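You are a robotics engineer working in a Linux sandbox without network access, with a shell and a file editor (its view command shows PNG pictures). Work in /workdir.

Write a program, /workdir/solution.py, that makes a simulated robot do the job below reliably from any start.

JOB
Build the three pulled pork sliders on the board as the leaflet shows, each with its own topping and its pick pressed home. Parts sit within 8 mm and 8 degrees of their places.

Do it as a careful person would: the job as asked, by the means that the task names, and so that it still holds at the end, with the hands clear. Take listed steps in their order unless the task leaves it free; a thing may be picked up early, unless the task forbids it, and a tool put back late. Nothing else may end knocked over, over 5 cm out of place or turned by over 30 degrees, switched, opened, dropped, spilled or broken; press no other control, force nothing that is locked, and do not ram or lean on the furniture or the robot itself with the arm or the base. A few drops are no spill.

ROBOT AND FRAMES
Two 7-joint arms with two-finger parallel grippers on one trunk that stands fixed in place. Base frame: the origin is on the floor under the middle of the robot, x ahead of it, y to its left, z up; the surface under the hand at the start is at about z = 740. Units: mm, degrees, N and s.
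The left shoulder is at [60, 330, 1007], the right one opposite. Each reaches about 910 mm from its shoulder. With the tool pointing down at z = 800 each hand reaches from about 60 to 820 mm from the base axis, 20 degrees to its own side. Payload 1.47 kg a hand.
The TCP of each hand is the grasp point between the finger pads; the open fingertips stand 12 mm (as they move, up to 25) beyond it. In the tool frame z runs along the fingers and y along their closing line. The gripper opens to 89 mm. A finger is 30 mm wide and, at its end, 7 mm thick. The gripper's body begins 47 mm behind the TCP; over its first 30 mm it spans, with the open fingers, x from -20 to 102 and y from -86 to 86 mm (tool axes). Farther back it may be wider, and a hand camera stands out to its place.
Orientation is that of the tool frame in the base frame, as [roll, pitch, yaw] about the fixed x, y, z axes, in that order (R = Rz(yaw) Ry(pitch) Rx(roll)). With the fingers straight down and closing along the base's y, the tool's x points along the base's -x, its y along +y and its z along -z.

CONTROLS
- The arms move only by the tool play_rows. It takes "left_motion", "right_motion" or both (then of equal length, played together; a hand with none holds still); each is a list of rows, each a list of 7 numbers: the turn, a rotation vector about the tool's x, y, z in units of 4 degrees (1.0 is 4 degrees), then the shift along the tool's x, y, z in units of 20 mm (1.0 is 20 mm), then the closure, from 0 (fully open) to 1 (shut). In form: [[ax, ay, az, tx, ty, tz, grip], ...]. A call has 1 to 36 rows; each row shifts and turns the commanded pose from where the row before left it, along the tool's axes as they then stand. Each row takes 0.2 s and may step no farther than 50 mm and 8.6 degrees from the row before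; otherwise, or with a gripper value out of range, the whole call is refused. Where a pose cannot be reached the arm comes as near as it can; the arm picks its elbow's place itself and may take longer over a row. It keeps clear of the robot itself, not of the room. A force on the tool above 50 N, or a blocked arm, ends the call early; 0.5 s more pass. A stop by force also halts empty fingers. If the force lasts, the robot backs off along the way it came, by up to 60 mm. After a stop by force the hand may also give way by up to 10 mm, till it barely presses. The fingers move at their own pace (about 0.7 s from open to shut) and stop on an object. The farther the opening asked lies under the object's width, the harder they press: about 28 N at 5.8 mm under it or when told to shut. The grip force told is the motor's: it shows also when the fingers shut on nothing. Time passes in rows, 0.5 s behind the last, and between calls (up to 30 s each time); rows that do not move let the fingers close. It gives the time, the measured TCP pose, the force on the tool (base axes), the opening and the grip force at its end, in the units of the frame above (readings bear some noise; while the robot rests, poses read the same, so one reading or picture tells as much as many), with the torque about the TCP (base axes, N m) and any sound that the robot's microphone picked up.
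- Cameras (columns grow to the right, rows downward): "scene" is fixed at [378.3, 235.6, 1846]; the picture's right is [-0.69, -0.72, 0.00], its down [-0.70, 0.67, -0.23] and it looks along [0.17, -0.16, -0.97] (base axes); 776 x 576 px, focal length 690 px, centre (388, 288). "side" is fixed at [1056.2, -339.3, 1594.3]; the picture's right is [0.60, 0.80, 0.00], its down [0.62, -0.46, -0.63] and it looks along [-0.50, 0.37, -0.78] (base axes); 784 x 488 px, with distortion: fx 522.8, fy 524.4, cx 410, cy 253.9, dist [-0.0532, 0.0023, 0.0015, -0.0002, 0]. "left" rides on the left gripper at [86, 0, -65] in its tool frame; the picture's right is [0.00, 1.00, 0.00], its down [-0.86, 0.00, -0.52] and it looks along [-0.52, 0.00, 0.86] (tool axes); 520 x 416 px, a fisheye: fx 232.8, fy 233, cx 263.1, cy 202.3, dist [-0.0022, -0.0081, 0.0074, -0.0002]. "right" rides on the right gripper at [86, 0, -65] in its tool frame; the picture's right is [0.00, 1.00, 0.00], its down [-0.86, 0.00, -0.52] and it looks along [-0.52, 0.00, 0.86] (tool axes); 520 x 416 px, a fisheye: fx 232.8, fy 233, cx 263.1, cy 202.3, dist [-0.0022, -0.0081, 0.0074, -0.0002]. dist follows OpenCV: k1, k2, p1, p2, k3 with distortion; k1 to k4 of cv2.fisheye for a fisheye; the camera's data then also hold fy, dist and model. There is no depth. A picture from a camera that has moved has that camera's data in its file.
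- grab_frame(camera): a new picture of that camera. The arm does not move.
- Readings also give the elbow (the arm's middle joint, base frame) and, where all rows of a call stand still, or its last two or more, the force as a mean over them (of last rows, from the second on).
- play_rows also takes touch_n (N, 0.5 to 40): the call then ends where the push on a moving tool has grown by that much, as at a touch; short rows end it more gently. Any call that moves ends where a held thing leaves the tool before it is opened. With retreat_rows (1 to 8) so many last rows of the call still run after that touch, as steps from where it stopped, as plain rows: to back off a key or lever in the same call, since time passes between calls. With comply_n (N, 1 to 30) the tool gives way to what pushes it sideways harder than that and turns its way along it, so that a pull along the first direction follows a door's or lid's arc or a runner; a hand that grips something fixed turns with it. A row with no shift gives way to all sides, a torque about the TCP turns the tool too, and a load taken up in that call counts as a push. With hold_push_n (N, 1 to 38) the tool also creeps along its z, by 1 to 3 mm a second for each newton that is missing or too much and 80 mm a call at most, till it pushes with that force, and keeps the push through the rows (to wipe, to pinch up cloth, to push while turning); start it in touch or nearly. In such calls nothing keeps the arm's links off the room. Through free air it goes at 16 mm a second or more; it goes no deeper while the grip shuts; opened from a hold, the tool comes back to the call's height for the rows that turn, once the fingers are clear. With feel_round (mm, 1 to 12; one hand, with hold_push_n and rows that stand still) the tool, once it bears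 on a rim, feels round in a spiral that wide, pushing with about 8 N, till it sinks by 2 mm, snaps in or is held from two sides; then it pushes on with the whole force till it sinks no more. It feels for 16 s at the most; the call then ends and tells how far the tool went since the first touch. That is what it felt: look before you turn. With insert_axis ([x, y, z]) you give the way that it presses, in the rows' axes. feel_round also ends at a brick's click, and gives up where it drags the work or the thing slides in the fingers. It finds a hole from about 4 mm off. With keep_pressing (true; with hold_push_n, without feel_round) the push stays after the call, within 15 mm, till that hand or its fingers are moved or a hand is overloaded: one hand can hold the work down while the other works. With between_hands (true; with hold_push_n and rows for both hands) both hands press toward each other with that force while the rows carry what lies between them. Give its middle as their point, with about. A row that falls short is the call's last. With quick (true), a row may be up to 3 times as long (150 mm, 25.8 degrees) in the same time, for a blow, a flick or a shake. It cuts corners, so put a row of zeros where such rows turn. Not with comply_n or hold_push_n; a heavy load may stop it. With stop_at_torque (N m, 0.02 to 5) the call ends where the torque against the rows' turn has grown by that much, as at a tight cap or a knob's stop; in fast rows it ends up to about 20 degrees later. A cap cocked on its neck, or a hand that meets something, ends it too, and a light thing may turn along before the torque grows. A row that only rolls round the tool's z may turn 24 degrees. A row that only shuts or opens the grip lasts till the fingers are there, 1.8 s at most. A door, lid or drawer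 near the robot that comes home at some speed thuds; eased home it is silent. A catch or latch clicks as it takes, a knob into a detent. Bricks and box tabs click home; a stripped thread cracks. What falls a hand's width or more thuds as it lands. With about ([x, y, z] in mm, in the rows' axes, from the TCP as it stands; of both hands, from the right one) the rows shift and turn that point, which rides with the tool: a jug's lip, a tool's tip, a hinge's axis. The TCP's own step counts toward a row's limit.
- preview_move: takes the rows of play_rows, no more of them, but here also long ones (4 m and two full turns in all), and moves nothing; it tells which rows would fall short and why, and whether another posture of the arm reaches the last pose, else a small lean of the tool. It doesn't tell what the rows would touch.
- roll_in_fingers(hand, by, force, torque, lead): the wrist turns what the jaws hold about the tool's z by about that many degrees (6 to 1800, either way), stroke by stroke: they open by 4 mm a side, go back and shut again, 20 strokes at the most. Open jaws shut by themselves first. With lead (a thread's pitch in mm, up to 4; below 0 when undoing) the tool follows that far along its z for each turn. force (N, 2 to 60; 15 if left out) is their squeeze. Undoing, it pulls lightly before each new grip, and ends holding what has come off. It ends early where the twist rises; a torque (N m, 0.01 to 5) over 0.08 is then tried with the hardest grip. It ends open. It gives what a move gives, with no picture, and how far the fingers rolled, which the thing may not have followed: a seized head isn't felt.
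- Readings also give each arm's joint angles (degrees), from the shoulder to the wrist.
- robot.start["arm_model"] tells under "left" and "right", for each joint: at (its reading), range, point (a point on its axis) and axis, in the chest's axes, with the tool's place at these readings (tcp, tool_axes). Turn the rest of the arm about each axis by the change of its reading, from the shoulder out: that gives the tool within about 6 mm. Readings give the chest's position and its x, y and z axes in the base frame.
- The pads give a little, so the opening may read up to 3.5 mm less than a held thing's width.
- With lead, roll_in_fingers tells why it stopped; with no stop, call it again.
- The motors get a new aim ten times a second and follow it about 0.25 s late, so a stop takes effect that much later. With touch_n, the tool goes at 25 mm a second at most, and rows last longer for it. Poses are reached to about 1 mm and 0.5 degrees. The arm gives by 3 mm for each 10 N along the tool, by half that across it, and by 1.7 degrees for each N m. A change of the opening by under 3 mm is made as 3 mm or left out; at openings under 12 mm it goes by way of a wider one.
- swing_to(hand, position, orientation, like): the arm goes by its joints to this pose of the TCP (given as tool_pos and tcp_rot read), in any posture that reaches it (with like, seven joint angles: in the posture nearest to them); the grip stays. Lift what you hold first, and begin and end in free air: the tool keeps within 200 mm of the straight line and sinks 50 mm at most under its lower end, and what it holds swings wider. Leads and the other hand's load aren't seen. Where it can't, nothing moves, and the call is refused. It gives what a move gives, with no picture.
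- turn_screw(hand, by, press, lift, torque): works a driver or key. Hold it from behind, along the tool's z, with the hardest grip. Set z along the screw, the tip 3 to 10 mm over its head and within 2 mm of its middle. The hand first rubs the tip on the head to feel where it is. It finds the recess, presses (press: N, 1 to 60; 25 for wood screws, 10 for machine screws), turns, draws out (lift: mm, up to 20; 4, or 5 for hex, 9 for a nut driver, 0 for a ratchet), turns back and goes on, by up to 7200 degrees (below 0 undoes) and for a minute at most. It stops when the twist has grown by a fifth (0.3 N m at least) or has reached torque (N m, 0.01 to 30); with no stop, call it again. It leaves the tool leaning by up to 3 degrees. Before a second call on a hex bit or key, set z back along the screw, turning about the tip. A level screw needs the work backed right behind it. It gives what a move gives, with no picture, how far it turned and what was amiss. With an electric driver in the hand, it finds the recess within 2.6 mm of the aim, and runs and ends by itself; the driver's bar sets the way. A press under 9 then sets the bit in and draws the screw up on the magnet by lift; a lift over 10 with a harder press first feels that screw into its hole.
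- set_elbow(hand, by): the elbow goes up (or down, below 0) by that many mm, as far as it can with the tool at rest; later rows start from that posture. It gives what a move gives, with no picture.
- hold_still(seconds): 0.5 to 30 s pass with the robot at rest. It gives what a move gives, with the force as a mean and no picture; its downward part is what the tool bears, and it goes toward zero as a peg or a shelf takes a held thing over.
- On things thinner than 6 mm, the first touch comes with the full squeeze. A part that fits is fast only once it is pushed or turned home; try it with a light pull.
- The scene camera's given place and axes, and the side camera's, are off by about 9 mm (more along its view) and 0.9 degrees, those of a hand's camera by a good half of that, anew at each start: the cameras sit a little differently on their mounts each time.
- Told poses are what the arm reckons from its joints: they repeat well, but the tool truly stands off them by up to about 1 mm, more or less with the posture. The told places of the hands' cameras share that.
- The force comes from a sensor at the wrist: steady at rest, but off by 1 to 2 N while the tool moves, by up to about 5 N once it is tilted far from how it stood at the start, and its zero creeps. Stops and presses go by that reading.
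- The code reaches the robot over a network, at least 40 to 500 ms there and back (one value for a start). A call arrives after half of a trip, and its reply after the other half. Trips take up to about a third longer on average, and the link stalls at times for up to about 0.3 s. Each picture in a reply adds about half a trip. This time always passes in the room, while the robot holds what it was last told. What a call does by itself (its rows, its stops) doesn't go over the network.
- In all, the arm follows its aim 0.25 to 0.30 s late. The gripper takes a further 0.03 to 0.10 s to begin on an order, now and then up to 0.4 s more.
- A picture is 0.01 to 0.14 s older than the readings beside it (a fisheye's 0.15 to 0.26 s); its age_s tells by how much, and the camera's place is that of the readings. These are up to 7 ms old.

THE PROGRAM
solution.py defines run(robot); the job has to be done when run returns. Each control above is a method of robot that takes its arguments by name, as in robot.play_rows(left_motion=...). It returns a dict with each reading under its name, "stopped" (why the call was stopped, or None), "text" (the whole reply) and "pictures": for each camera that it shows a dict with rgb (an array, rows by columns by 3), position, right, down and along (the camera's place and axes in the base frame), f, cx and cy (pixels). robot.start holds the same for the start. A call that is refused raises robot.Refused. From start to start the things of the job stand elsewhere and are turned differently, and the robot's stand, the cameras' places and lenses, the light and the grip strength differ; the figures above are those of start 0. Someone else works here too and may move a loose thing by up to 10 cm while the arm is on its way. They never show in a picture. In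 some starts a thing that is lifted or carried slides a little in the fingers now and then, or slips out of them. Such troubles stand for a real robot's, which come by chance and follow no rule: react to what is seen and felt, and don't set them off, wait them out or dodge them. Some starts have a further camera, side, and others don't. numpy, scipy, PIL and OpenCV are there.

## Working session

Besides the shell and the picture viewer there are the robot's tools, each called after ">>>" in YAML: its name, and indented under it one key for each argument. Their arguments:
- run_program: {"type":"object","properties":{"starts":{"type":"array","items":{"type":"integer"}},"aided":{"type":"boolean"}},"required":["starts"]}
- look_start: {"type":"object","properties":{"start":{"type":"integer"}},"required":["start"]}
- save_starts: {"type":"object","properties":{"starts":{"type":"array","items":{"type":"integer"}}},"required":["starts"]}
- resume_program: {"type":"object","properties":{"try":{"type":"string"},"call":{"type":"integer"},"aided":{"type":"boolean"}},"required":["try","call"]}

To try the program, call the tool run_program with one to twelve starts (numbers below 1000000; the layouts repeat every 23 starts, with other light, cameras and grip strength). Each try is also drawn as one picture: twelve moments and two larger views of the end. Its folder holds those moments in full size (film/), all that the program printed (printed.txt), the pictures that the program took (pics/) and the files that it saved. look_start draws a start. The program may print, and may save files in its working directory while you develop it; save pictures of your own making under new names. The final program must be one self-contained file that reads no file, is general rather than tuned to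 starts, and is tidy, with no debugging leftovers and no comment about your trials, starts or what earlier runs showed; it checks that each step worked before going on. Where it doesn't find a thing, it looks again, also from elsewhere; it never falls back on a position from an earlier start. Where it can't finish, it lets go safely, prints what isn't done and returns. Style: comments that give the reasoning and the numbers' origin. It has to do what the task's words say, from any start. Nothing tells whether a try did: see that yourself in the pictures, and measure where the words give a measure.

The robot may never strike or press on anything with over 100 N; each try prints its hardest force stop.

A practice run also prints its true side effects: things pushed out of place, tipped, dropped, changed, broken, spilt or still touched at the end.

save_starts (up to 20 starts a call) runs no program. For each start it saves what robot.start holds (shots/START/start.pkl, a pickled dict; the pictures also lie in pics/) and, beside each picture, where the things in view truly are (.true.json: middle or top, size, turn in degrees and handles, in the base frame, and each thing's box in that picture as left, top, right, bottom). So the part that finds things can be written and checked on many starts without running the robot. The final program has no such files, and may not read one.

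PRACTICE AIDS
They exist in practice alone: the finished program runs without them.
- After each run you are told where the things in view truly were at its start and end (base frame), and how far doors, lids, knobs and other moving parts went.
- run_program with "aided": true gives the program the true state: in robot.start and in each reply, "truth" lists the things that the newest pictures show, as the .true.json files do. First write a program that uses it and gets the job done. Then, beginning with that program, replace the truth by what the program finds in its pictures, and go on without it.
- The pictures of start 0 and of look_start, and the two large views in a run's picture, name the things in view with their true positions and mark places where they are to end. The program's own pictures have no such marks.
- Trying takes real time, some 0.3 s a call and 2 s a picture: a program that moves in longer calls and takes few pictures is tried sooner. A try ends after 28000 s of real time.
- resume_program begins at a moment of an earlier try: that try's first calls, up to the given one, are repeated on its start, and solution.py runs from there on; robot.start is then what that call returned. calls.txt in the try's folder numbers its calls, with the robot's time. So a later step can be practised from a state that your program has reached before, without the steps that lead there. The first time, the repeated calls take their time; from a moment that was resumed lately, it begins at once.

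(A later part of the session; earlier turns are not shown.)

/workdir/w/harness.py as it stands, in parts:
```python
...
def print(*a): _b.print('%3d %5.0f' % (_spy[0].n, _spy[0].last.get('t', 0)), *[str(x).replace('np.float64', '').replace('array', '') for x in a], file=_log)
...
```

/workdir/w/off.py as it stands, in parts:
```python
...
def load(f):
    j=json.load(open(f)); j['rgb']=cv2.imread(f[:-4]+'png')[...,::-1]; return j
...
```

```bash
cd /workdir && cat w/p1.py
```

```text
"""Builds the three pulled pork sliders on the board, layer by layer as the leaflet shows.

The fixed scene camera only tells roughly where things are. All fine work goes by the hand cameras, which are first
calibrated on the rings printed on the board. Each part is then sighted from two heights, gripped lightly, measured
again in the fingers beside its stack, set down by touch and checked from above. A step that fails raises Trouble:
the hands let go, the part is searched for, laid face up again if it has tumbled, and the step is done anew.

Lengths are in mm, angles in degrees and forces in N, in the base frame. A part's "foot" is the middle of its
underside. A "heading" is the direction, about the base's z, toward which the fingers lean.
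"""

from collections import namedtuple
from itertools import chain

import cv2
import numpy as np
from scipy.ndimage import binary_erosion, maximum_filter1d
from scipy.optimize import least_squares
from scipy.spatial.transform import Rotation

# ---------------------------------------------------------------- the things

# Heights: the table's is given; the others add the measured sizes of the things that stand on it.
TABLE_Z = 740.0
DISH_Z, RIM_Z = 744.0, 753.0  # floor and rim of the three dishes
BOARD_Z = 758.0
HOLDER_Z, PICK_REST_Z = 768.0, 747.0  # top of the picks' holder, and the point of a pick that stands in it
LEVELS = (DISH_Z, 764.0, 785.0, 805.0)  # heights to search at, from a dish up to a topped stack, about 20 apart
WORK_AREA = (280, 880, -640, 700)  # x from, x to, y from, y to: as much of the table as the arms reach

BOARD_HALF = np.array([145.0, 58.0])  # the board measures 290 by 116
RING_RADIUS, RING_PITCH = 33.3, 88.0  # the three rings printed along its middle

# A hue is (log red/green, log green/blue) less the table's, which cancels the light and the camera's colour cast.
# A third number tells how much more log red than the table the thing has in full light, and so when it clips.
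# All are measured in the hand cameras' pictures.
TABLE_HUE, WOOD_HUE = (0.0, 0.0, 0.0), (0.44, 0.56, 0.85)

# squeeze: the opening that holds the part with about 4 N, or with 2 N for the springy buns and pickle, on which the
# force swings as the fingers close. It lies under the width, as the pads and the food give.
# hue, back: of the upper and the lower face. grain: the scatter of log brightness over the upper face.
# outline: (radius, height) of the rings that can make up the part's silhouette; of a pick, those of its head.
Part = namedtuple("Part", "name radius height squeeze hue back grain outline")
DOME = ((28.3, 2), (28.3, 8), (26, 15), (19, 22), (8, 26.5))
HEAD = ((4.8, 46), (5.9, 49), (5.9, 56), (4.3, 60))
BOTTOM = Part("bun bottom", 29, 16, 51.5, (0.37, 0.55, 1.0), (0.60, 0.94, 0.9), 0.0, ((27.0, 2), (27.6, 16)))
PORK = Part("pulled pork", 27, 18, 50.7, (0.51, 0.42, 0.6), (0.50, 0.38, 0.6), 0.12, ((26.7, 0), (26.7, 16)))
COLESLAW = Part("coleslaw", 25, 10, 45.7, (0.23, 0.43, 1.0), (0.23, 0.45, 1.0), 0.044, ((24.3, 0), (24.3, 10)))
PICKLE = Part("pickle", 24, 10, 42.5, (0.21, 0.86, 0.85), (-0.02, 1.30, 0.2), 0.038, ((22.5, 0), (22.5, 10)))
ONION = Part("onion", 25, 10, 46.0, (0.36, 0.08, 1.05), (1.10, -0.50, 0.6), 0.076, ((24.3, 0), (24.3, 10)))
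TOP = Part("bun top", 29, 27, 51.5, (0.58, 0.86, 0.9), (0.58, 0.92, 0.9), 0.044, DOME)
YELLOW = Part("yellow pick", 7, 60, 0, (0.39, 1.42, 1.0), None, 0, HEAD)
GREEN = Part("green pick", 7, 60, 0, (-0.36, 0.73, -0.1), None, 0, HEAD)
PURPLE = Part("purple pick", 7, 60, 0, (0.60, -0.48, 0.25), None, 0, HEAD)

# The leaflet's steps, each from the left slider to the right one.
LAYERS = [(BOTTOM,) * 3, (PORK,) * 3, (COLESLAW, PICKLE, ONION), (TOP,) * 3]
PICKS = (YELLOW, GREEN, PURPLE)
PARTS = (BOTTOM, PORK, COLESLAW, PICKLE, ONION, TOP) + PICKS

PICK_DEPTH = 21.0  # how far under the bun's crown the point of a pick sits when it is home
ALLOWED = 5.0  # of the job's 8 mm; the rest is left for the error of measuring, which is under 3
DENT_FORCE = 7.0  # soft food keeps a dent from here on

# ---------------------------------------------------------------- the robot

CAMERA_IN_TOOL = np.array([86.0, 0.0, -65.0])
FULL_GAP = 89.0
TILT = 30.0  # at this lean of the tool its camera looks straight down, and the arm reaches farther
TRAVEL_Z = 915.0  # a finished slider is 868 high, and the fingertips stand up to 25 beyond the TCP
HIGH_Z = 980.0  # for swings, which may sink by 50, and for wide views
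STILL = [0] * 6
UP = np.array([0.0, 0.0, 1.0])


class Trouble(Exception):
    """A step went wrong in a way that a fresh attempt may mend."""


def unit(degrees):
    """Level unit vectors in these directions."""
    angle = np.radians(degrees)
    return np.stack([np.cos(angle), np.sin(angle), np.zeros_like(angle)], -1)


def apart(a, b):
    """Distance by the first two coordinates, as seen from above."""
    return np.linalg.norm(np.asarray(a)[..., :2] - np.asarray(b)[..., :2], axis=-1)


def at_height(point, z):
    return np.array([point[0], point[1], z])


def normalised(vectors):
    return vectors / (np.linalg.norm(vectors, axis=-1, keepdims=True) + 1e-9)


def square(centre, half):
    return centre[0] - half, centre[0] + half + 0.01, centre[1] - half, centre[1] + half + 0.01


def grid(area, z, step):
    """Points that cover an area at the height z, with x along the rows."""
    x, y = np.meshgrid(np.arange(area[0], area[1], step), np.arange(area[2], area[3], step), indexing="ij")
    return np.dstack([x, y, np.full(x.shape, z)])


SPOKES = unit(np.arange(0, 360, 7.5))


# ---------------------------------------------------------------- pictures

TO_RGB = np.array([[3, 3, 3], [2, -1, -1], [1, 1, -2]]) / 3  # from a colour back to its log red, green and blue


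class View:
    """A picture that is read at points of the room. Its colours are (log brightness, hue), less the table's."""

    def __init__(self, picture, mount=np.zeros(6)):
        self.picture = picture
        self.set_mount(mount)
        rgb = cv2.GaussianBlur(picture["rgb"].astype(np.float32), (0, 0), 0.6)
        red, green, blue = np.log(rgb + 6).transpose(2, 0, 1)  # the 6 keeps the grain small in the dark
        colour = np.dstack([(red + green + blue) / 3, red - green, green - blue])
        lit = colour[::4, ::4][rgb[::4, ::4].mean(2) > 24]  # without the black fingers and the fisheye's border
        # The blue table is the coldest thing in view: begin with the coldest eighth and home in on its cluster.
        warmth = lit[:, 1] + lit[:, 2]
        table = np.median(lit[warmth <= np.percentile(warmth, 12)], 0)
        for _ in range(4):
            table = np.median(lit[np.linalg.norm(lit[:, 1:] - table[1:], axis=1) < 0.08], 0)
        self.colour = colour - table
        self.ceiling = np.log(255 + 6) - table @ TO_RGB

    def set_mount(self, mount):
        """Corrects the camera's told pose by a shift and a turn in its own axes."""
        told = np.array([self.picture[key] for key in ("right", "down", "along")], float)
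        self.position = np.array(self.picture["position"], float) + mount[:3] @ told
        self.axes = Rotation.from_rotvec(mount[3:], degrees=True).as_matrix() @ told

    def project(self, points):
        lens = self.picture
        x, y, z = np.moveaxis((points - self.position) @ self.axes.T, -1, 0)
        if lens.get("model") == "fisheye":
            off_axis = np.hypot(x, y) + 1e-9
            angle = np.arctan2(off_axis, z)
            scale = angle * np.polyval([*lens["dist"][3::-1], 1], angle ** 2) / off_axis
        else:
            scale = 1 / np.maximum(z, 1e-3)
        return np.stack([lens["cx"] + lens["f"] * x * scale,
                         lens["cy"] + lens.get("fy", lens["f"]) * y * scale], -1)

    def sample(self, points):
        """The colours at these points; NaN outside the picture."""
        pixels = self.project(points).astype(np.float32)
        colour = cv2.remap(self.colour, pixels.reshape(-1, pixels.shape[-2], 2), None,
                           cv2.INTER_LINEAR, borderValue=(np.nan,) * 3)
        return colour.reshape(*pixels.shape[:-1], 3)

    def across(self, points, normals, offsets):
        """Colour profiles across an edge. Each is the mean of four lines side by side, against the grain."""
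        lines = points[:, None] + offsets[:, None] * normals[:, None]
        side = np.cross(normals, UP)[:, None]
        return np.mean([self.sample(lines + k * side) for k in (-1.2, -0.4, 0.4, 1.2)], 0)

    def onto(self, points, z):
        """Slides points along their lines of sight to the height z."""
        ray = points - self.position
        return self.position + ray * ((z - self.position[2]) / ray[..., 2])[..., None]

    def likeness(self, colour, hue, spread=(0.08, 0.13)):
        """1 for the very hue, falling off as a bell. Green/blue scatters more than red/green.

        A bright camera clips a light thing, so what a colour lacks of blue, green or red for the hue does not count
        where it would lie over the ceiling, as far as such a thing can get there.
        """
        lack = np.subtract(hue[:2], colour[..., 1:])
        red, green, blue = np.moveaxis(colour @ TO_RGB - self.ceiling, -1, 0)
        hidden = np.maximum(hue[2] - np.cumsum([0, *hue[:2]]) - self.ceiling, 0)
        lack[..., 1] += np.clip(blue - lack[..., 1], 0, hidden[2])
        lack += np.multiply.outer(np.clip(green + lack[..., 1], 0, hidden[1]), [1, -1])
        lack[..., 0] -= np.clip(red + lack[..., 0], 0, hidden[0])
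        return np.nan_to_num(np.exp(-0.5 * ((lack / spread) ** 2).sum(-1)))

    def shows(self, points, hue, spread=(0.08, 0.13)):
        return self.likeness(self.sample(points), hue, spread)

    def covered(self, points):
        """Where anything but the bare table is seen."""
        return self.shows(points, TABLE_HUE, (0.12, 0.18)) < 0.3


def peak(score, offsets):
    """Each row's peak: its offset, refined by a parabola, and its height, which is 0 where there is no true peak."""
    score = np.nan_to_num(score, nan=-9)
    i = score[:, 1:-1].argmax(1) + 1
    before, top, after = (score[np.arange(len(i)), i + k] for k in (-1, 0, 1))
    real = (top >= np.maximum(before, after)) & (np.minimum(before, after) > -9)
    shift = 0.5 * (before - after) / np.minimum(before - 2 * top + after, -1e-9)
    return offsets[i] + np.clip(shift, -1, 1) * (offsets[1] - offsets[0]), np.where(real, top, 0)


# ---------------------------------------------------------------- seeing the board, whose pose is (x, y, yaw)

def ring_centres(board):
    return at_height(board, BOARD_Z) + np.outer([-1, 0, 1], unit(board[2])) * RING_PITCH


def spot_board(view):
    """The rough pose of a board-sized patch of wood with none in a margin of 20 round it, or None."""
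    points = grid(WORK_AREA, BOARD_Z, 5)
    wood = view.shows(points, WOOD_HUE, (0.12, 0.2)).astype(np.float32)
    offsets = grid(square((0, 0), 170), 0, 5)
    best, board = 0.35, None  # a full view scores near 1, so this lets an arm hide half of the board
    for yaw in range(0, 180, 4):
        beyond = (np.abs(offsets @ unit(np.array([yaw, yaw + 90])).T) - BOARD_HALF).max(-1)
        inner, outer = beyond < 0, (beyond > 0) & (beyond < 20)
        kernel = (inner / inner.sum() - outer / outer.sum()).astype(np.float32)
        score = cv2.filter2D(wood, -1, kernel, borderType=cv2.BORDER_CONSTANT)
        if score.max() > best:
            best = score.max()
            board = np.array([*points[np.unravel_index(score.argmax(), score.shape)][:2], yaw], float)
    return board


def fit_board(view, known):
    """Refines a pose by the board's four edges, which stay in view when the rings are built over; or gives None."""
    board, scale = known, 1.0  # the scale takes up an error in the camera's distance
    for reach in (20, 8, 4):
        points, normals = [], []
        for turn, (out, length) in zip(range(0, 360, 90), [BOARD_HALF, BOARD_HALF[::-1]] * 2):
            normal, along = unit(board[2] + turn), unit(board[2] + turn + 90)
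            edge = at_height(board, BOARD_Z) + scale * out * normal
            if (view.position - edge) @ normal > 0:
                edge[2] = TABLE_Z  # this side faces the camera, so the wood ends down at the table
            points += [edge + s * along for s in np.linspace(16 - length, length - 16, 24)]  # corners are round
            normals += [normal] * 24
        points, normals = np.array(points), np.array(normals)
        offsets = np.arange(-reach - 3, reach + 3.1, 0.5)
        colour = view.across(points, normals, offsets)
        # From wood to table the warmth drops by 1. An edge counts only with wood 3 inside and table 3 outside.
        warmth = colour[..., 1] + colour[..., 2]
        at, drop = peak(warmth[:, 3:-9] - warmth[:, 9:-3], offsets[6:-6])
        index = np.rint((at - offsets[0]) / 0.5).astype(int)
        inside, outside = (colour[np.arange(len(at)), index + k] for k in (-6, 6))
        keep = ((drop > 0.3) & (view.likeness(outside, TABLE_HUE, (0.15, 0.2)) > 0.4)
                & (view.likeness(inside, WOOD_HUE, (0.15, 0.2)) > 0.4))
        # The unknowns are x, y, yaw and scale (in per cent); weak priors hold those that no edge shows.
        arms = points - at_height(board, 0)
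        design = np.c_[normals[:, :2], np.radians(np.cross(arms, normals)[:, 2]), (arms * normals).sum(1) / 100]
        fit = least_squares(lambda d: np.r_[(design @ d - at)[keep], d * [0.02, 0.02, 0.02, 0.2]],
                            np.zeros(4), loss="soft_l1" if reach > 8 else "cauchy", f_scale=reach / 6)
        board, scale = board + fit.x[:3], scale + fit.x[3] / 100
    ends, sides = (keep & (np.abs(design @ fit.x - at) < 1.5)).reshape(2, 2, 24).sum((0, 2))
    if min(ends, sides) >= 12 and abs(scale - 1) < 0.25:  # half an edge of either kind fixes the pose
        return board
    # With both ends hidden, the long sides can still confirm that the board has stayed where it was.
    unmoved = sides >= 16 and apart(ring_centres(board), ring_centres(known)).max() < 4
    return known if unmoved else None


def calibrate(views, boards):
    """The error of a hand camera's mount and the board's pose that make the rings agree in all views."""
    normals = np.tile(SPOKES, (3, 1))
    ring = np.repeat(np.arange(3), len(SPOKES))
    prior = np.array([0.4, 0.4, 0.4, 4, 4, 4])  # the mount is told to about 5 mm and half a degree
    solution = np.r_[np.zeros(6), boards[-1]]
    for reach in (12, 5):
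        offsets = np.arange(-reach, reach + 0.1, 0.5)
        sightings = []
        for view, board in zip(views, boards):
            # A ring is a line that is darker than the wood 2 to either side of it.
            points = ring_centres(board)[ring] + RING_RADIUS * normals
            light = view.across(points, normals, offsets)[..., 0]
            at, depth = peak(np.minimum(light[:, :-8], light[:, 8:]) - light[:, 4:-4], offsets[4:-4])
            rays = (points + at[:, None] * normals - view.position) @ view.axes.T
            on_wood = (depth > 0.05) & (view.shows(points - 6 * normals, WOOD_HUE, (0.15, 0.2)) > 0.4)
            sightings.append((view, rays[on_wood], ring[on_wood]))

        def misses(unknown):
            out = []
            for view, rays, which in sightings:
                view.set_mount(unknown[:6])
                points = view.onto(view.position + rays @ view.axes, BOARD_Z)
                out.append(apart(points, ring_centres(unknown[6:])[which]) - RING_RADIUS)
            return np.concatenate(out)

        solution = least_squares(lambda u: np.r_[misses(u), u[:6] * prior], solution, loss="soft_l1").x
        miss = np.abs(misses(solution))
        boards = [solution[6:]] * len(views)
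    if len(miss) < 60 * len(views) or np.median(miss) > 0.7:  # over a ring in each view, to within a pixel
        raise Trouble("the board's rings do not agree between the pictures")
    print("  calibrated", len(miss), np.percentile(miss, [50, 90]).round(2).tolist(), solution.round(2).tolist())  # DBG
    return solution[:6], solution[6:]


# ---------------------------------------------------------------- seeing parts that lie flat

# swell: by how much the radius looks larger than it should. support: the share of the outline that is seen.
Fix = namedtuple("Fix", "foot swell support")


def eye_level(part):
    """The height of the part's widest ring, by which it is located."""
    return max(part.outline)[1]


def slide(view, part, foot, z):
    """The foot that the part has if it is seen in the same direction, but stands at the height z."""
    rim = eye_level(part) * UP
    return view.onto(foot + rim, z + rim[2]) - rim


def silhouette(view, part, foot):
    """The outermost point of the part along each spoke, as this camera sees it."""
    z = foot[2] + part.outline[-1][1]
    circles = np.array([view.onto(foot + height * UP + radius * SPOKES, z) for radius, height in part.outline])
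    return circles[(circles * SPOKES).sum(-1).argmax(0), np.arange(len(SPOKES))]


def part_likeness(view, colour, part):
    """Strong hues change more with the light, and a pick's small head blends with what lies behind it."""
    return view.likeness(colour, part.hue, 0.05 + 0.05 * np.abs(part.hue[:2]) * [1, 2] * (2 if part in PICKS else 1))


def could_be(view, colour, part):
    """The colour has to fit this part, and no other part much better. Clipped ones can fit several alike.

    A pick needs only a faint fit, as a sheen on its glossy head can wash out nearly half of the hue.
    """
    scores = {kind: part_likeness(view, colour, kind) for kind in PARTS}
    return scores[part] > max(0.002 if part in PICKS else 0.1, 0.6 * max(scores.values()))


def measure(view, part, foot, reach):
    """Fits the part's silhouette to the picture within reach of foot, at that height. Gives a Fix, or None.

    Buns on wood differ little in colour, so the part's own colour is learnt from its core, and an edge is where a
    profile passes from that to whatever lies outside.
    """
    foot = np.array(foot, float)
    band = int(min(5, round(part.radius / 2)))  # samples, 0.5 apart, on either side of an edge
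    kernel = np.r_[-np.linspace(0.4, 1.6, band), 0, np.linspace(1.6, 0.4, band)] / band
    design = np.c_[SPOKES[:, :2], np.ones(len(SPOKES))]  # the unknowns are x, y and the swell
    for reach, core_size in ((reach, 0.55), (2, 0.8), (1, 0.85)):
        points = silhouette(view, part, foot)
        middle = points.mean(0)
        core = view.sample(middle + np.linspace(0.25, core_size, 10)[:, None, None] * (points - middle)).reshape(-1, 3)
        core = core[view.likeness(core, part.hue, (0.3, 0.45)) > 0.5]
        if len(core) < 200:  # of 480
            return None
        weight = np.linalg.inv(np.cov(core.T) + np.diag([0.15, 0.025, 0.035]) ** 2)  # shade changes the hue little
        limit = np.ceil(1.5 * reach) + 3 + band / 2
        offsets = np.arange(-limit, limit + 0.1, 0.5)
        change = view.across(points, SPOKES, offsets) - core.mean(0)
        windows = np.lib.stride_tricks.sliding_window_view(change, 2 * band + 1, axis=1)
        outside = windows[..., band + 2:].mean(-1)
        direction = outside @ weight
        contrast = (direction * outside).sum(-1)
        share = np.einsum("ijk,ijkl->ijl", direction, windows) / (contrast[..., None] + 1e-9)
        edge = np.nan_to_num(np.clip(share, 0, 1) @ kernel * contrast / (contrast + 5))
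        offsets = offsets[band:-band]
        # Try every whole shift, so that no neighbouring edge captures the fit; then refine on the edges near the best.
        span = np.arange(-reach, reach + 0.1)
        guesses = np.stack(np.meshgrid(span, span, np.arange(-2, 2.1) * part.radius / 25), -1).reshape(-1, 3)
        index = np.rint((guesses @ design.T - offsets[0]) / 0.5).astype(int)
        best = guesses[edge[np.arange(len(SPOKES)), index].sum(1).argmax()]
        at, strength = peak(np.where(np.abs(offsets - (design @ best)[:, None]) <= 2.6, edge, np.nan), offsets)
        keep = strength > 0.2
        fit = least_squares(lambda d: np.r_[(design @ d - at)[keep], 0.2 * (d - best)], best,
                            loss="cauchy", f_scale=0.7)
        z = foot[2] + eye_level(part)
        foot[:2] += (view.onto(middle + [*fit.x[:2], 0], z) - view.onto(middle, z))[:2]
    support = (keep & (np.abs(design @ fit.x - at) < 1.5)).mean()
    if support < 0.35 or not could_be(view, np.median(core, 0), part):  # a third of a circle still gives its middle
        return None
    return Fix(foot, fit.x[2], support)


def spot(view, part, area, base):
    """The feet of all parts of this kind that lie face up in the area, at about the height base."""
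    step = 2 if part.radius > 10 else 1.5
    radius = max(part.outline)[0]
    points = grid(area, base + eye_level(part), step)
    colour = np.nan_to_num(view.sample(points))
    size = int(radius * 1.1 / step) | 1
    score = part_likeness(view, cv2.blur(colour, (size, size)), part)
    if score.max() < 0.3:
        return []
    # The hue alone would also fit the board and the leaflet, so a round edge of the right size has to go with it.
    colour = cv2.GaussianBlur(colour, (0, 0), 0.8) * np.float32([0.5, 2, 1.5])
    rim = 0
    for spoke in SPOKES[::3]:
        inner, outer = (np.roll(colour, -np.rint(spoke[:2] * r / step).astype(int), (0, 1))
                        for r in (radius - 3, radius + 3))
        rim = rim + np.minimum(np.linalg.norm(inner - outer, axis=2) / 0.25, 1) / len(SPOKES[::3])
    score = (np.sqrt(score) * rim ** 2).astype(np.float32)
    tops = (score > 0.35) & (score == cv2.dilate(score, np.ones((size | 7, size | 7), np.uint8)))
    found = []
    for point in points[tops][np.argsort(-score[tops])][:8]:
        fix = measure(view, part, at_height(point, base), max(3, part.radius // 5))
        if fix and fix.support > 0.5 and all(apart(fix.foot, other) > part.radius for other in found):
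            found.append(fix.foot)
    return found


def triangulate(part, sightings):
    """The foot, with its height, from several (view, foot); and by how much the lines of sight miss it."""
    rays = [(view.position, view.onto(foot + eye_level(part) * UP, view.position[2] - 1) - view.position)
            for view, foot in sightings]
    design = np.vstack([np.c_[np.eye(2), ray[:2]] for _, ray in rays])
    target = np.concatenate([origin[:2] + ray[:2] * origin[2] for origin, ray in rays])
    point = np.linalg.lstsq(design, target, rcond=None)[0]
    return point - eye_level(part) * UP, np.abs(design @ point - target).max()


def bare_ring(view, fix):
    """Tells an empty ring from a bun bottom, whose hue and outline it nearly has.

    A bun's cut face is lighter than the wood beside it by about 0.3 and less red by 0.1, and its radius looks 1.3 less
    than the ring's. Weighted alike, these add up to about 0.85 for a bun and to -0.1 for a ring.
    """
    inner, outer = (view.sample(fix.foot + radius * SPOKES) for radius in (24, 38))
    step = (inner - outer)[view.likeness(outer, WOOD_HUE, (0.15, 0.2)) > 0.4]
    return len(step) > 0 and np.median(step, 0) @ [1, -3, 0] - 0.3 * fix.swell < 0.35


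def find_hole(view, foot):
    """The hole in a bun top's crown, or None: a spot that is an eighth darker than its surroundings."""
    points = grid(square(foot, 12), foot[2] + TOP.height, 0.25)
    light = np.nan_to_num(view.sample(points)[..., 0])
    dark = cv2.GaussianBlur(light, (0, 0), 16) - cv2.GaussianBlur(light, (0, 0), 4)  # over 4 mm and over 1 mm
    darkest = points[np.unravel_index(dark.argmax(), dark.shape)]
    if dark.max() < 0.12 or apart(darkest, foot) > 7:
        return None
    weight = np.maximum(dark - dark.max() / 2, 0) * (apart(points, darkest) < 4)
    return np.average(points.reshape(-1, 3), 0, weight.ravel())


def face_up(view, part, foot):
    """Tells a flat part's sides apart by their hues, or, where these are alike, by the plainness of the underside."""
    points = grid(square(foot, 30), foot[2] + part.height, 0.5)
    colour, core = np.nan_to_num(view.sample(points)), apart(points, foot) < 0.7 * part.radius
    if apart(part.hue, part.back) > 0.3:
        hue = colour[core].mean(0)[1:]
        return apart(hue, part.hue) < apart(hue, part.back)
    grain = cv2.GaussianBlur(colour[..., 0], (0, 0), 1.2) - cv2.GaussianBlur(colour[..., 0], (0, 0), 4)
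    print("  grain %.3f" % grain[core].std())  # DBG
    return grain[core].std() > 0.55 * part.grain


# ---------------------------------------------------------------- seeing parts that have tumbled

def waist(part):
    """The height of the middle of the part's widest band. A tumbled part is given by this centre and its axis."""
    radii, heights = np.transpose(part.outline)
    return heights[radii > radii.max() - 1].mean()


def centre_height(part, lean):
    """How high the middle of a leaning disc stands above its lowest point."""
    return part.radius * np.abs(np.sin(np.radians(lean))) + part.height / 2 * np.abs(np.cos(np.radians(lean)))


def either_side(view, colour, part, slack=1.0):
    """Likeness to either face, or to a blend of both, as the rim and glare give it."""
    return np.max([view.likeness(colour, hue, slack * (0.07 + 0.1 * np.abs(hue[:2])) * [1, 1.5])
                   for hue in np.linspace(part.hue, part.back, 4)], 0)


def farthest(part, axes, directions):
    """From the centre of a part with these axes to its farthest point in these directions."""
    radii, heights = (np.array(part.outline) - [0, waist(part)]).T
    along = (axes * directions).sum(-1, keepdims=True)
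    ring = (heights * along + radii * np.sqrt(1.0001 - along ** 2)).argmax(-1)[..., None]
    return heights[ring] * axes + radii[ring] * normalised(directions - along * axes)


def rim_score(view, part, poses):
    """How well each (centre, axis) fits, from 0 to 1: the part's hue inside its silhouette, and an edge all along."""
    centres, axes = poses[:, None, :3], poses[:, None, 3:]
    distance = np.linalg.norm(centres - view.position, axis=-1, keepdims=True)
    sight = (centres - view.position) / distance
    first = normalised(np.cross(axes, sight))
    squash = 0.25 + 0.75 * np.abs((axes * sight).sum(-1, keepdims=True))  # spreads the points over a slim ellipse
    outward = normalised(squash * SPOKES[1::2, :1] * first + SPOKES[1::2, 1:2] * np.cross(sight, first))
    arms = farthest(part, axes, normalised(outward - sight * part.radius / distance))
    core, inner, outer = (view.sample(centres + arm) for arm in (0.55 * arms, arms - 2 * outward, arms + 2 * outward))
    edge = np.nan_to_num(np.linalg.norm((inner - outer) * [0.5, 2, 1.5], axis=-1))
    rim = edge / (edge + 0.2) * either_side(view, inner, part, 1.5)
    return rim.mean(1) * np.sqrt(either_side(view, core, part).mean(1))


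def fit_tumbled(views, part, centre):
    """Centre, upward axis and score. The score has many peaks, so poses are drawn ever closer round the best ones."""
    random = np.random.default_rng(0)
    poses = np.array([[*centre, *UP], [*centre, *-UP]])
    for spread in np.geomspace(1, 0.04, 12):
        drawn = random.choice(poses, 1200) + spread * random.normal(size=(1200, 6)) * np.repeat([12, 0.7], 3)
        drawn[:, 3:] = normalised(drawn[:, 3:])
        drawn[:, 2] = np.maximum(drawn[:, 2], TABLE_Z - 2 - farthest(part, drawn[:, 3:], -UP)[:, 2])  # not in the table
        drawn = np.vstack([poses, drawn])
        score = np.mean([rim_score(view, part, drawn) for view in views], 0)
        poses = drawn[np.argsort(-score)[:30]]
    return poses[0, :3], poses[0, 3:] * np.sign(poses[0, 5]), score.max()


def spot_tumbled(view, part, area, taken):
    """The best fit of such a part in the area, however it lies, leaving out those at the centres taken; or None."""
    points = grid(area, BOARD_Z + 4, 3)
    colour = cv2.blur(np.nan_to_num(view.sample(points)), (3, 3))
    score = cv2.GaussianBlur(either_side(view, colour, part), (0, 0), 3)
    for centre in taken:
        score[apart(view.onto(points, centre[2]), centre) < part.radius] = 0
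    tops = (score > 0.3) & (score == cv2.dilate(score, np.ones((15, 15), np.uint8)))
    fits = [fit_tumbled([view], part, point) for point in points[tops][np.argsort(-score[tops])][:8]]
    fits = [fit for fit in fits if all(apart(view.onto(fit[0], centre[2]), centre) > 15 for centre in taken)]
    return max(fits, key=lambda fit: fit[2], default=None)
```

```bash
cd /workdir && ls runs | tail -15; ls runs/087_start339; sed -n '372,396p' runs/087_start339/calls.txt | cut -c1-260; cat runs/087_start339/printed.txt | cut -c1-300
```

```text
085_start332
086_start323
086_start332
087_start336
087_start337
087_start338
087_start339
087_start340
087_start341
087_start342
087_start343
087_start344
087_start345
087_start346
087_start347
calls.txt
film
film.png
pics
printed.txt
solution.py
372 715.9 s play_rows
373 719.4 s swing_to
374 720.9 s play_rows
375 721.4 s grab_frame
376 724.0 s play_rows
377 724.4 s grab_frame
378 726.6 s play_rows
379 728.2 s play_rows
380 728.6 s grab_frame
381 731.8 s play_rows
382 733.4 s play_rows
383 735.5 s play_rows
384 738.1 s play_rows
385 739.5 s play_rows
386 740.9 s play_rows
387 742.2 s play_rows
388 744.0 s play_rows
389 745.6 s play_rows
390 747.1 s play_rows
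391 748.7 s play_rows
392 749.1 s grab_frame
393 751.9 s play_rows
394 752.3 s grab_frame
395 755.4 s play_rows
396 757.0 s play_rows
Looking again: the board's rings do not agree between the pictures.
Setback: the coleslaw slipped out of the fingers.
Setback: the bun top slipped out of the fingers.
Setback: the green pick slipped out of the fingers.
Setback: no green pick is found.
Setback: no green pick is found.
Setback: no green pick is found.
Setback: no green pick is found.
Setback: no green pick is found.
Setback: no green pick is found.
Stopped: no green pick is found. Not done: the green pick of slider 2, the purple pick of slider 3.
```

```bash
cd /workdir && cat mk.sh slipmk.sh; ls w; cat w/peek.py; cat w/mounts.py; cat w/off.py; cat w/pics.py; cat w/pc.py
```

```text
#!/bin/bash
# ./mk.sh -> development build with harness;  ./mk.sh final -> clean file
cd /workdir; cat w/p1.py w/p2.py w/p3.py > w/sol.py
if [ "$1" = final ]; then grep -v '# DBG$' w/sol.py > solution.py; else cat w/sol.py w/harness.py > solution.py; fi
python3 -m py_compile solution.py && python3 -m pyflakes solution.py 2>/dev/null
true
#!/bin/bash
cd /workdir; ./mk.sh; cat w/slip.py >> solution.py; echo "$1" >> solution.py
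a.png
a318.png
a321.png
a332.png
a333.png
a339.png
col.pkl
col.py
e1.py
e2.py
e3.py
e4.py
e5.py
e6.py
e7.py
ex1.py
ex2.py
ex3.py
fin.py
final_v1.py
final_v2.py
final_v3.py
g1.py
harness.py
held.pkl
jo.py
judge.py
leaf3.png
leaf4.png
leafs.png
lib.py
like.pkl
m0.png
m1.png
m1.py
m2.png
mont.py
mounts.py
o1.txt
o2.txt
off.py
ok.py
old
p1.bak
p1.py
p2.bak
p2.py
p2_before_unwind.py
p3.bak
p3.py
p3_before_ground.py
pc.py
peek.py
pics.py
res.py
rim.py
rim2.py
ring.pkl
sheet.py
show.py
slip.py
sol.py
solA.py
solB.py
t1.py
t10.py
t11.py
t12.py
t13.py
t14.py
t15.py
t16.py
t17.py
t2.py
t3.py
t4.py
t5.py
t6.py
t7.py
t8.py
t9.py
tl.py
v1.py
v2.py
v3.py
v4.py
vis.py
x.py
x1.py
x2.py
x3.py
x4.py
x5.py
x6.py
x7.py
x8.py
x9.py
y1.py
y10.pkl
y10.py
y2.py
y3.py
y4.py
y5.py
y6.pkl
y6.py
y7.py
y8.py
y9.py
import numpy as np
def run(robot):
    s = robot.start
    for side in ('right',):
        print(s[side+'_tool_pos'], s[side+'_tcp_rot'], s[side+'_finger_gap'], s[side+'_finger_force'], s[side+'_wrist_force'], s['stopped'])
        r = robot.grab_frame(camera=side)
        for t in r.get('truth', []):
            if t['name'].startswith(('pulled', 'bun bottom')): print('  ', t['name'], t['centre'], t.get('tilt'))
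# recompute the mounts of an unaided run from its saved pictures; build a resume program
import sys,glob,json,re,cv2,numpy as np,pickle,base64,subprocess
sys.path.insert(0,'/workdir/w'); subprocess.run(['/workdir/mk.sh']); from sol import *
run,call=sys.argv[1],int(sys.argv[2]); stacks=eval(sys.argv[3])
def load(f):
    j=json.load(open(f)); j['rgb']=cv2.imread(f[:-4]+'png')[...,::-1]; return j
F=sorted(glob.glob(f'/workdir/runs/{run}/pics/*.json'),key=lambda f:int(re.search(r'(\d+)_\w+.json',f)[1]))
F=[f for f in F if '/000_' not in f]
board=spot_board(View(load([f for f in F if 'scene' in f][0])))-[0,0,180]; mounts={}
for side in ('right','left'):
    V=[View(load(f)) for f in F if side in f.split('/')[-1]][:6]
    board=fit_board(V[0],board); mounts[side],board=calibrate(V[1:],[fit_board(v,board) for v in V[1:]])
S=pickle.load(open(f"/workdir/shots/{run.split('start')[1]}/start.pkl",'rb'))
st=dict(board=board.tolist(),stacks=stacks,mounts=[mounts['left'].tolist(),mounts['right'].tolist()],model=S['arm_model'],chest=S['chest position'],call=call)
src=open('/workdir/w/res.py').read(); tpl=src[src.index("f'''")+4:src.index("'''+(open")]
open('/workdir/solution.py','a').write(tpl.replace('{base64.b64encode(pickle.dumps(st))!r}',repr(base64.b64encode(pickle.dumps(st))))+(open(sys.argv[4]).read() if len(sys.argv)>4 else ''))
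# helpers: pictures and recomputed mounts of an unaided run
import sys,glob,json,re,cv2,numpy as np
sys.path.insert(0,'/workdir/w'); from sol import *
np.set_printoptions(precision=1,suppress=True,linewidth=200)
def load(f):
    j=json.load(open(f)); j['rgb']=cv2.imread(f[:-4]+'png')[...,::-1]; return j
class Run:
    def __init__(s,run):
        F=sorted(glob.glob(f'/workdir/runs/{run}/pics/*.json'),key=lambda f:int(re.search(r'(\d+)_\w+.json',f)[1]))
        s.F=F=[f for f in F if '/000_' not in f]
        board=spot_board(View(load([f for f in F if 'scene' in f][0])))-[0,0,180]; s.mounts={}
        for side in ('right','left'):
            V=[View(load(f)) for f in F if side in f.split('/')[-1]][:6]
            board=fit_board(V[0],board); s.mounts[side],board=calibrate(V[1:],[fit_board(v,board) for v in V[1:]])
        s.board=board
    def view(s,n):
        f=[f for f in s.F if '/%03d_'%n in f][0]; return View(load(f),s.mounts[f.split('_')[-1][:-5]])
# usage: pics.py RUN_startN n1 n2 ... -> w/a.png (crops of the program's pictures by call number)
import sys,glob,cv2,numpy as np
ims=[]
for n in sys.argv[2:]:
    f=glob.glob(f'/workdir/runs/{sys.argv[1]}/pics/{int(n):03d}_*.png')[0]
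    im=cv2.imread(f)
    im=im[60:360,110:410] if im.shape[1]==520 else cv2.resize(im,(300,300))
    im=cv2.resize(im,(400,400),interpolation=cv2.INTER_CUBIC); cv2.putText(im,f.split('/')[-1],(5,18),0,0.6,(0,0,255),2); ims.append(im)
while len(ims)%3: ims.append(ims[0]*0)
cv2.imwrite('/workdir/w/a.png',np.vstack([np.hstack(ims[i:i+3]) for i in range(0,len(ims),3)]))
# usage: pc.py RUN_startN first last -> picture number:call number
import sys,glob
r=sys.argv[1]; G=[l.split()[0] for l in open(f'/workdir/runs/{r}/calls.txt') if 'grab_frame' in l]
F=sorted([f.split('/')[-1][:-4] for f in glob.glob(f'/workdir/runs/{r}/pics/*.png') if '/000_' not in f],key=lambda f:int(f.split('_')[0]))
print(*[f'{f}:{g}' for f,g in zip(F,G) if int(sys.argv[2])<=int(f.split('_')[0])<=int(sys.argv[3])])
```

```bash
cd /workdir && cat w/harness.py; cat w/slip.py; cat w/res.py; python3 w/pc.py 087_start339 400 470; ls shots | tr '\n' ' '
```

```text
# ---- development harness
import pickle as _pickle, builtins as _b, traceback as _tb
_run = run
class _Spy:
    def __init__(s, r):
        s.r = r; s.start = r.start; s.Refused = r.Refused; s.data = []; s.last = r.start; s.n = 0; s.known = [dict(t) for t in r.start.get('truth', [])]
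    def __getattr__(s, name):
        def call(**k):
            s.n += 1
            try: rep = getattr(s.r, name)(**k)
            except s.Refused as e: print('   !! refused', name, str(e)[:200]); raise
            if name == 'grab_frame':
                (cam, p), = rep['pictures'].items(); p = dict(p); p['rgb'] = cv2.imencode('.png', p['rgb'])[1]
                import sys; f = sys._getframe(1); tag = []
                while f and len(tag) < 4: tag.append(f.f_code.co_name); f = f.f_back
                h = [h for h in _job[0].hands if h.side == cam]
                s.data.append(dict(tag=tag, n=s.n, cam=cam, pic=p, truth=rep.get('truth', []), mount=h[0].mount if h else None, board=_job[0].board, stacks=[[q.name for q in st] for st in _job[0].stacks],
                                   state=dict(position=h[0].position, axes=h[0].axes, gap=h[0].gap, force=h[0].grip_force, joints=h[0].joints) if h else None))
                for t in rep.get('truth', []):
                    same = [k for k in s.known if k['name'] == t['name']]
                    d = [np.linalg.norm(np.subtract(k['centre'], t['centre'])) for k in same]
                    if not d or min(d) > 2.5:
                        inhand = h and h[0].holds() and np.linalg.norm(t['centre'] - h[0].position) < 60
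                        if d: print('   ~', 'held' if inhand else 'AT', t['name'], t['centre'], 'tilt', t['tilt'], 'pic', len(s.data) - 1)
                        if not inhand: s.known.append(t)
            elif name != 'preview_move':
                s.last = rep
                for l in rep['text'].split('\n'):
                    if (':' not in l[:22] or l.startswith('heard')) and 'allow' not in l: print('   >>', l[:75], *[(rep[h + '_finger_gap'], rep[h + '_finger_force'], rep[h + '_tool_pos']) for h in ('left', 'right') if h + '_motion' in k and 'stopped' in l])
            return rep
        return call
_job = []; _spy = []
_init = Job.__init__
def _init2(self, robot): _job.append(self); _init(self, robot)
Job.__init__ = _init2
_log = open("log.txt", "w", buffering=1)
def print(*a): _b.print('%3d %5.0f' % (_spy[0].n, _spy[0].last.get('t', 0)), *[str(x).replace('np.float64', '').replace('array', '') for x in a], file=_log)
def run(robot):
    np.set_printoptions(precision=1, suppress=True, linewidth=200)
    _spy.append(_Spy(robot))
    try: _run(_spy[0])
    finally:
        _pickle.dump(_spy[0].data, open('data.pkl', 'wb'))
        print('mounts', [None if h.mount is None else [round(float(x), 2) for x in h.mount] for h in _job[0].hands])
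        pass

# ---- development only: let parts fall on the way to the board
import random as _random
_rng = _random.Random(); _done = set(); _present = Job.present; _play = Hand.play; _arm = []
def _present2(self, hand, index):
    part = hand.load.part; key = (part.name, index)
    if not _done: _rng.seed(int(self.board[0] * 1000) + SEED); _done.add(0)
    if key not in _done and part in KINDS and _rng.random() < CHANCE: _arm.append(_rng.uniform(*SPAN))
    _done.add(key)
    return _present(self, hand, index)
def _play2(self, steps, **options):
    if not _arm: return _play(self, steps, **options)
    steps = list(steps); cut = max(2, int(_arm.pop() * (len(steps) - 1)))
    rows = [[*map(float, s), 1 - (self.asked_gap + (14 if i >= cut else 0)) / FULL_GAP] for i, s in enumerate(steps[:cut + 2])]
    print('INJECT', self.load.part.name, cut, len(steps))
    self.read(self.robot.play_rows(**{self.side + '_motion': rows}))
    self.set_gap(self.asked_gap)
Job.present = _present2; Hand.play = _play2
# usage: res.py RUN CALL [extra.py]  -> solution.py that resumes with the job's state
import sys,pickle,base64,subprocess,numpy as np,os
run,call=sys.argv[1],int(sys.argv[2]); subprocess.run(['/workdir/mk.sh'])
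D=pickle.load(open(f'/workdir/runs/{run}/data.pkl','rb')); past=[d for d in D if d['n']<=call]
S=pickle.load(open(f"/workdir/shots/{run.split('start')[1]}/start.pkl",'rb'))
known={}
st=dict(board=past[-1]['board'].tolist(),stacks=past[-1]['stacks'],mounts=[[d['mount'] for d in D if d['cam']==c and d['mount'] is not None][-1].tolist() for c in ('left','right')],model=S['arm_model'],chest=S['chest position'],call=call)
open('/workdir/solution.py','a').write(f'''
import base64 as _64
_st = _pickle.loads(_64.b64decode({base64.b64encode(pickle.dumps(st))!r}))
def _extra(self): pass
def _prepare(self):
    self.robot.start = dict(self.robot.start, arm_model=_st['model']); self.robot.start['chest position'] = _st['chest']; _spy[0].n = _st['call']
    self.board = np.array(_st['board']); self.stacks = [[next(p for p in PARTS if p.name == n) for n in s] for s in _st['stacks']]
    for h, m in zip(self.hands, _st['mounts']):
        h.mount = np.array(m); h.asked_gap = h.gap - (1.5 if h.holds() else 0); h.parked = h.position[2] > 970
    self.note(View(self.robot.grab_frame(camera="scene")["pictures"]["scene"]), PARTS, WORK_AREA)
    _extra(self)
Job.prepare = _prepare
'''+(open(sys.argv[3]).read() if len(sys.argv)>3 else ''))
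401_left:353 407_left:358 425_left:375 427_left:377 430_left:380 442_left:392 444_left:394 447_left:397 451_left:400 454_left:403 457_left:406 459_scene:408 461_left:410 467_left:416 470_left:419
0 1 10 11 12 13 14 15 16 17 18 19 2 20 200 201 202 203 204 205 206 207 208 209 21 210 211 212 213 214 215 216 217 218 219 22 220 221 222 223 224 225 226 227 228 229 230 231 232 233 234 235 236 237 238 239 240 241 242 243 244 245 246 247 248 249 250 251 252 253 254 255 256 257 258 259 3 307 308 323 332 35 4 5 6 7 8 9 
```

```bash
cd /workdir && python3 w/pics.py 087_start339 427 430 442 444 447 451
```

```text
(no output)
```

View /workdir/w/a.png

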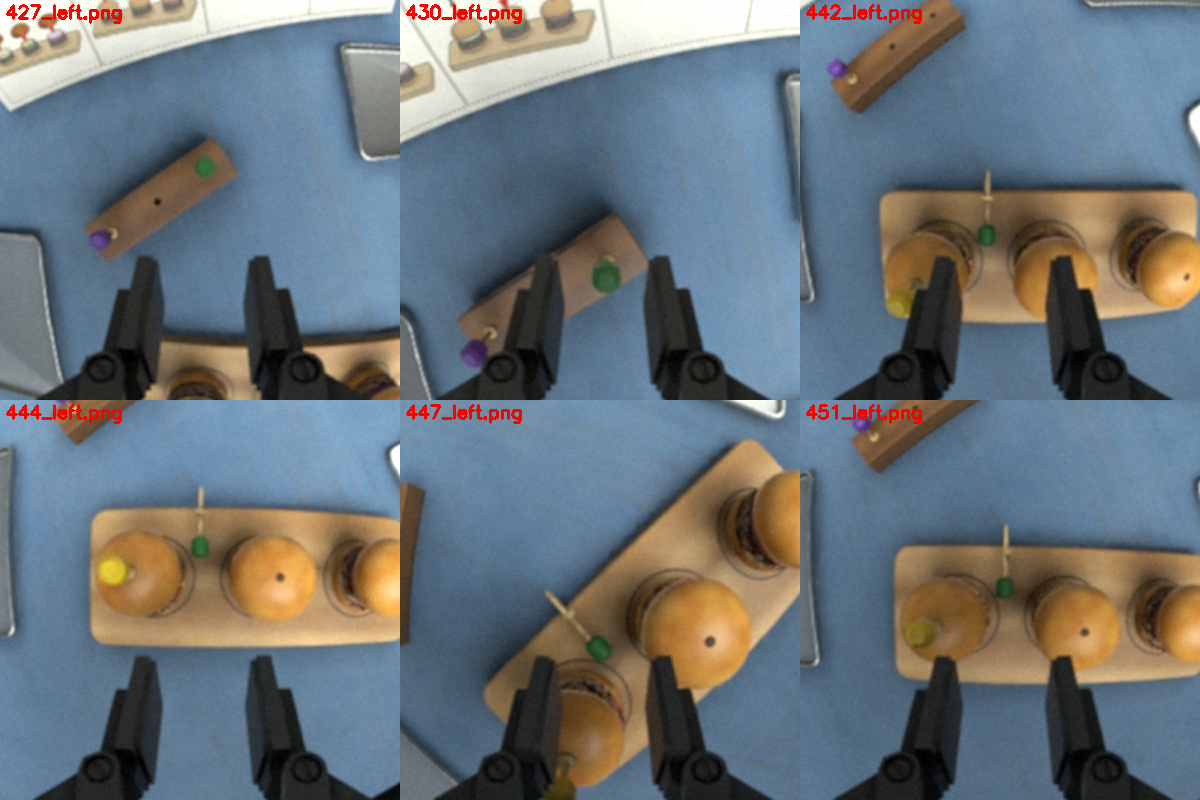

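>>> save_starts:
  starts: [339]

```text
shots/339: start.pkl, pics/000_scene.true.json, pics/000_right.true.json, pics/000_left.true.json, pics/000_side.true.json
```

```bash
cd /workdir && python3 w/pc.py 087_start339 0 75; python3 - <<'E'
import pickle,json,glob,numpy as np
S=pickle.load(open('shots/339/start.pkl','rb'))
print(S['arm_model']['left']['range'])
t=json.load(open('shots/339/pics/000_scene.true.json'))
T=t if isinstance(t,list) else t.get('things',t)
for x in T:
    if 'pick' in x['name']: print(x)
for s in range(23):
    t=json.load(open(f'shots/{s}/pics/000_scene.true.json')); T=t if isinstance(t,list) else t.get('things',t)
    b=[x for x in T if 'board' in x['name']]; p=[x for x in T if 'holder' in x['name']]
    if b and p:
        c=np.array(p[0]['centre'][:2]); print(s,np.round(b[0]['centre'][:2]),b[0].get('yaw',b[0].get('turn')),np.round(c),round(min(np.linalg.norm(c-[60,330]),np.linalg.norm(c-[60,-330]))),end=' | ')
E
grep -h "grip " runs/08[0-4]*/log.txt runs/07*/log.txt 2>/dev/null | awk '$4<20' | head -5; grep -h "settling" runs/*/log.txt runs/*/printed.txt 2>/dev/null | awk '$4<8' | head
```

```text
006_scene:5 009_right:7 011_right:9 014_right:11 016_right:13 019_right:15 021_right:17 029_left:22 033_right:25 036_right:27 039_right:29 041_right:31 044_right:33 046_right:35 056_left:42 058_left:44 061_left:46 063_left:48 066_left:50 068_left:52 074_left:56
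[[-175.0, 175.0], [-116.0, 118.0], [-175.0, 175.0], [-3.0, 181.0], [-175.0, 175.0], [-95.0, 178.0], [-175.0, 175.0]]
{'name': 'pickle slice', 'centre': [570.0, -284.0, 749.0], 'size': [48.0, 48.0, 10.0], 'yaw': -81.0, 'tilt': 0, 'foot_top_z': [744.0, 754.0], 'box': [530, 369, 559, 397]}
{'name': 'yellow pick', 'centre': [742.0, 154.0, 777.0], 'size': [14.0, 14.0, 60.0], 'yaw': -74.0, 'tilt': 0, 'foot_top_z': [747.0, 807.0], 'box': [367, 176, 375, 190]}
{'name': 'green pick', 'centre': [754.0, 111.0, 777.0], 'size': [14.0, 14.0, 60.0], 'yaw': -74.0, 'tilt': 0, 'foot_top_z': [747.0, 807.0], 'box': [392, 181, 399, 195]}
{'name': 'purple pick', 'centre': [729.0, 197.0, 777.0], 'size': [14.0, 14.0, 60.0], 'yaw': -74.0, 'tilt': 0, 'foot_top_z': [747.0, 807.0], 'box': [343, 171, 351, 185]}
```

```bash
cd /workdir && python3 - <<'E'
import pickle,json,glob,numpy as np
for s in range(23):
    t=json.load(open(f'shots/{s}/pics/000_scene.true.json')); T=t if isinstance(t,list) else t.get('things',t)
    if s==0: print({x['name'] for x in T})
    b=[x for x in T if 'board' in x['name']]; p=[x for x in T if x['name'].endswith(' pick')]
    if b and p:
        c=np.mean([q['centre'][:2] for q in p],0); print(s,*np.round(b[0]['centre'][:2]).astype(int),int(b[0]['yaw']),'h',*np.round(c).astype(int),round(min(np.linalg.norm(c-[60,330]),np.linalg.norm(c-[60,-330]))),end=' | ')
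E
echo; grep -h " grip " runs/*/printed.txt runs/*/log.txt 2>/dev/null | awk '$4<20' | tail -3; grep -h "settling" runs/*/log.txt runs/*/printed.txt 2>/dev/null | awk '$4<8' | head -5; grep -h "slipped\|stopped" runs/*/printed.txt | grep -i "(-\?[0-4]\.[0-9]," | head -3
```

```text
{'pulled pork portion', 'yellow pick', 'green pick', 'bun bottom', 'pickle slice', 'onion slice', 'coleslaw portion', 'slider board', 'purple pick', 'bun top'}
0 504 106 -109 h 681 136 651 | 1 443 39 40 h 693 78 681 | 2 661 105 -84 h 770 100 746 | 3 521 -33 -31 h 778 17 784 | 4 615 73 -169 h 803 5 811 | 5 584 -6 -54 h 781 -36 779 | 6 572 -55 151 h 768 -33 768 | 7 537 4 -133 h 743 73 730 | 8 505 75 31 h 733 9 745 | 9 656 12 -93 h 798 -113 769 | 10 558 47 56 h 783 -20 786 | 11 542 42 -150 h 739 91 720 | 12 559 111 -156 h 768 14 775 | 13 517 80 -162 h 784 140 749 | 14 539 40 20 h 754 54 747 | 15 498 22 37 h 730 40 730 | 16 525 123 -162 h 765 139 730 | 17 519 100 68 h 742 154 704 | 18 555 63 -148 h 756 18 763 | 19 585 60 125 h 771 19 776 | 20 516 60 21 h 735 71 723 | 21 499 119 -23 h 771 79 754 | 22 472 -18 179 h 688 39 692 | 
587  1039   grip 14.1 27.3 [ 0.8 -0.6  0.4]
614  1086   grip 14.1 27.7 [ 1.1 -0.6 -0.1]
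644  1140   grip 14.1 28.1 [-1.3 -0.4 -0.7]
```

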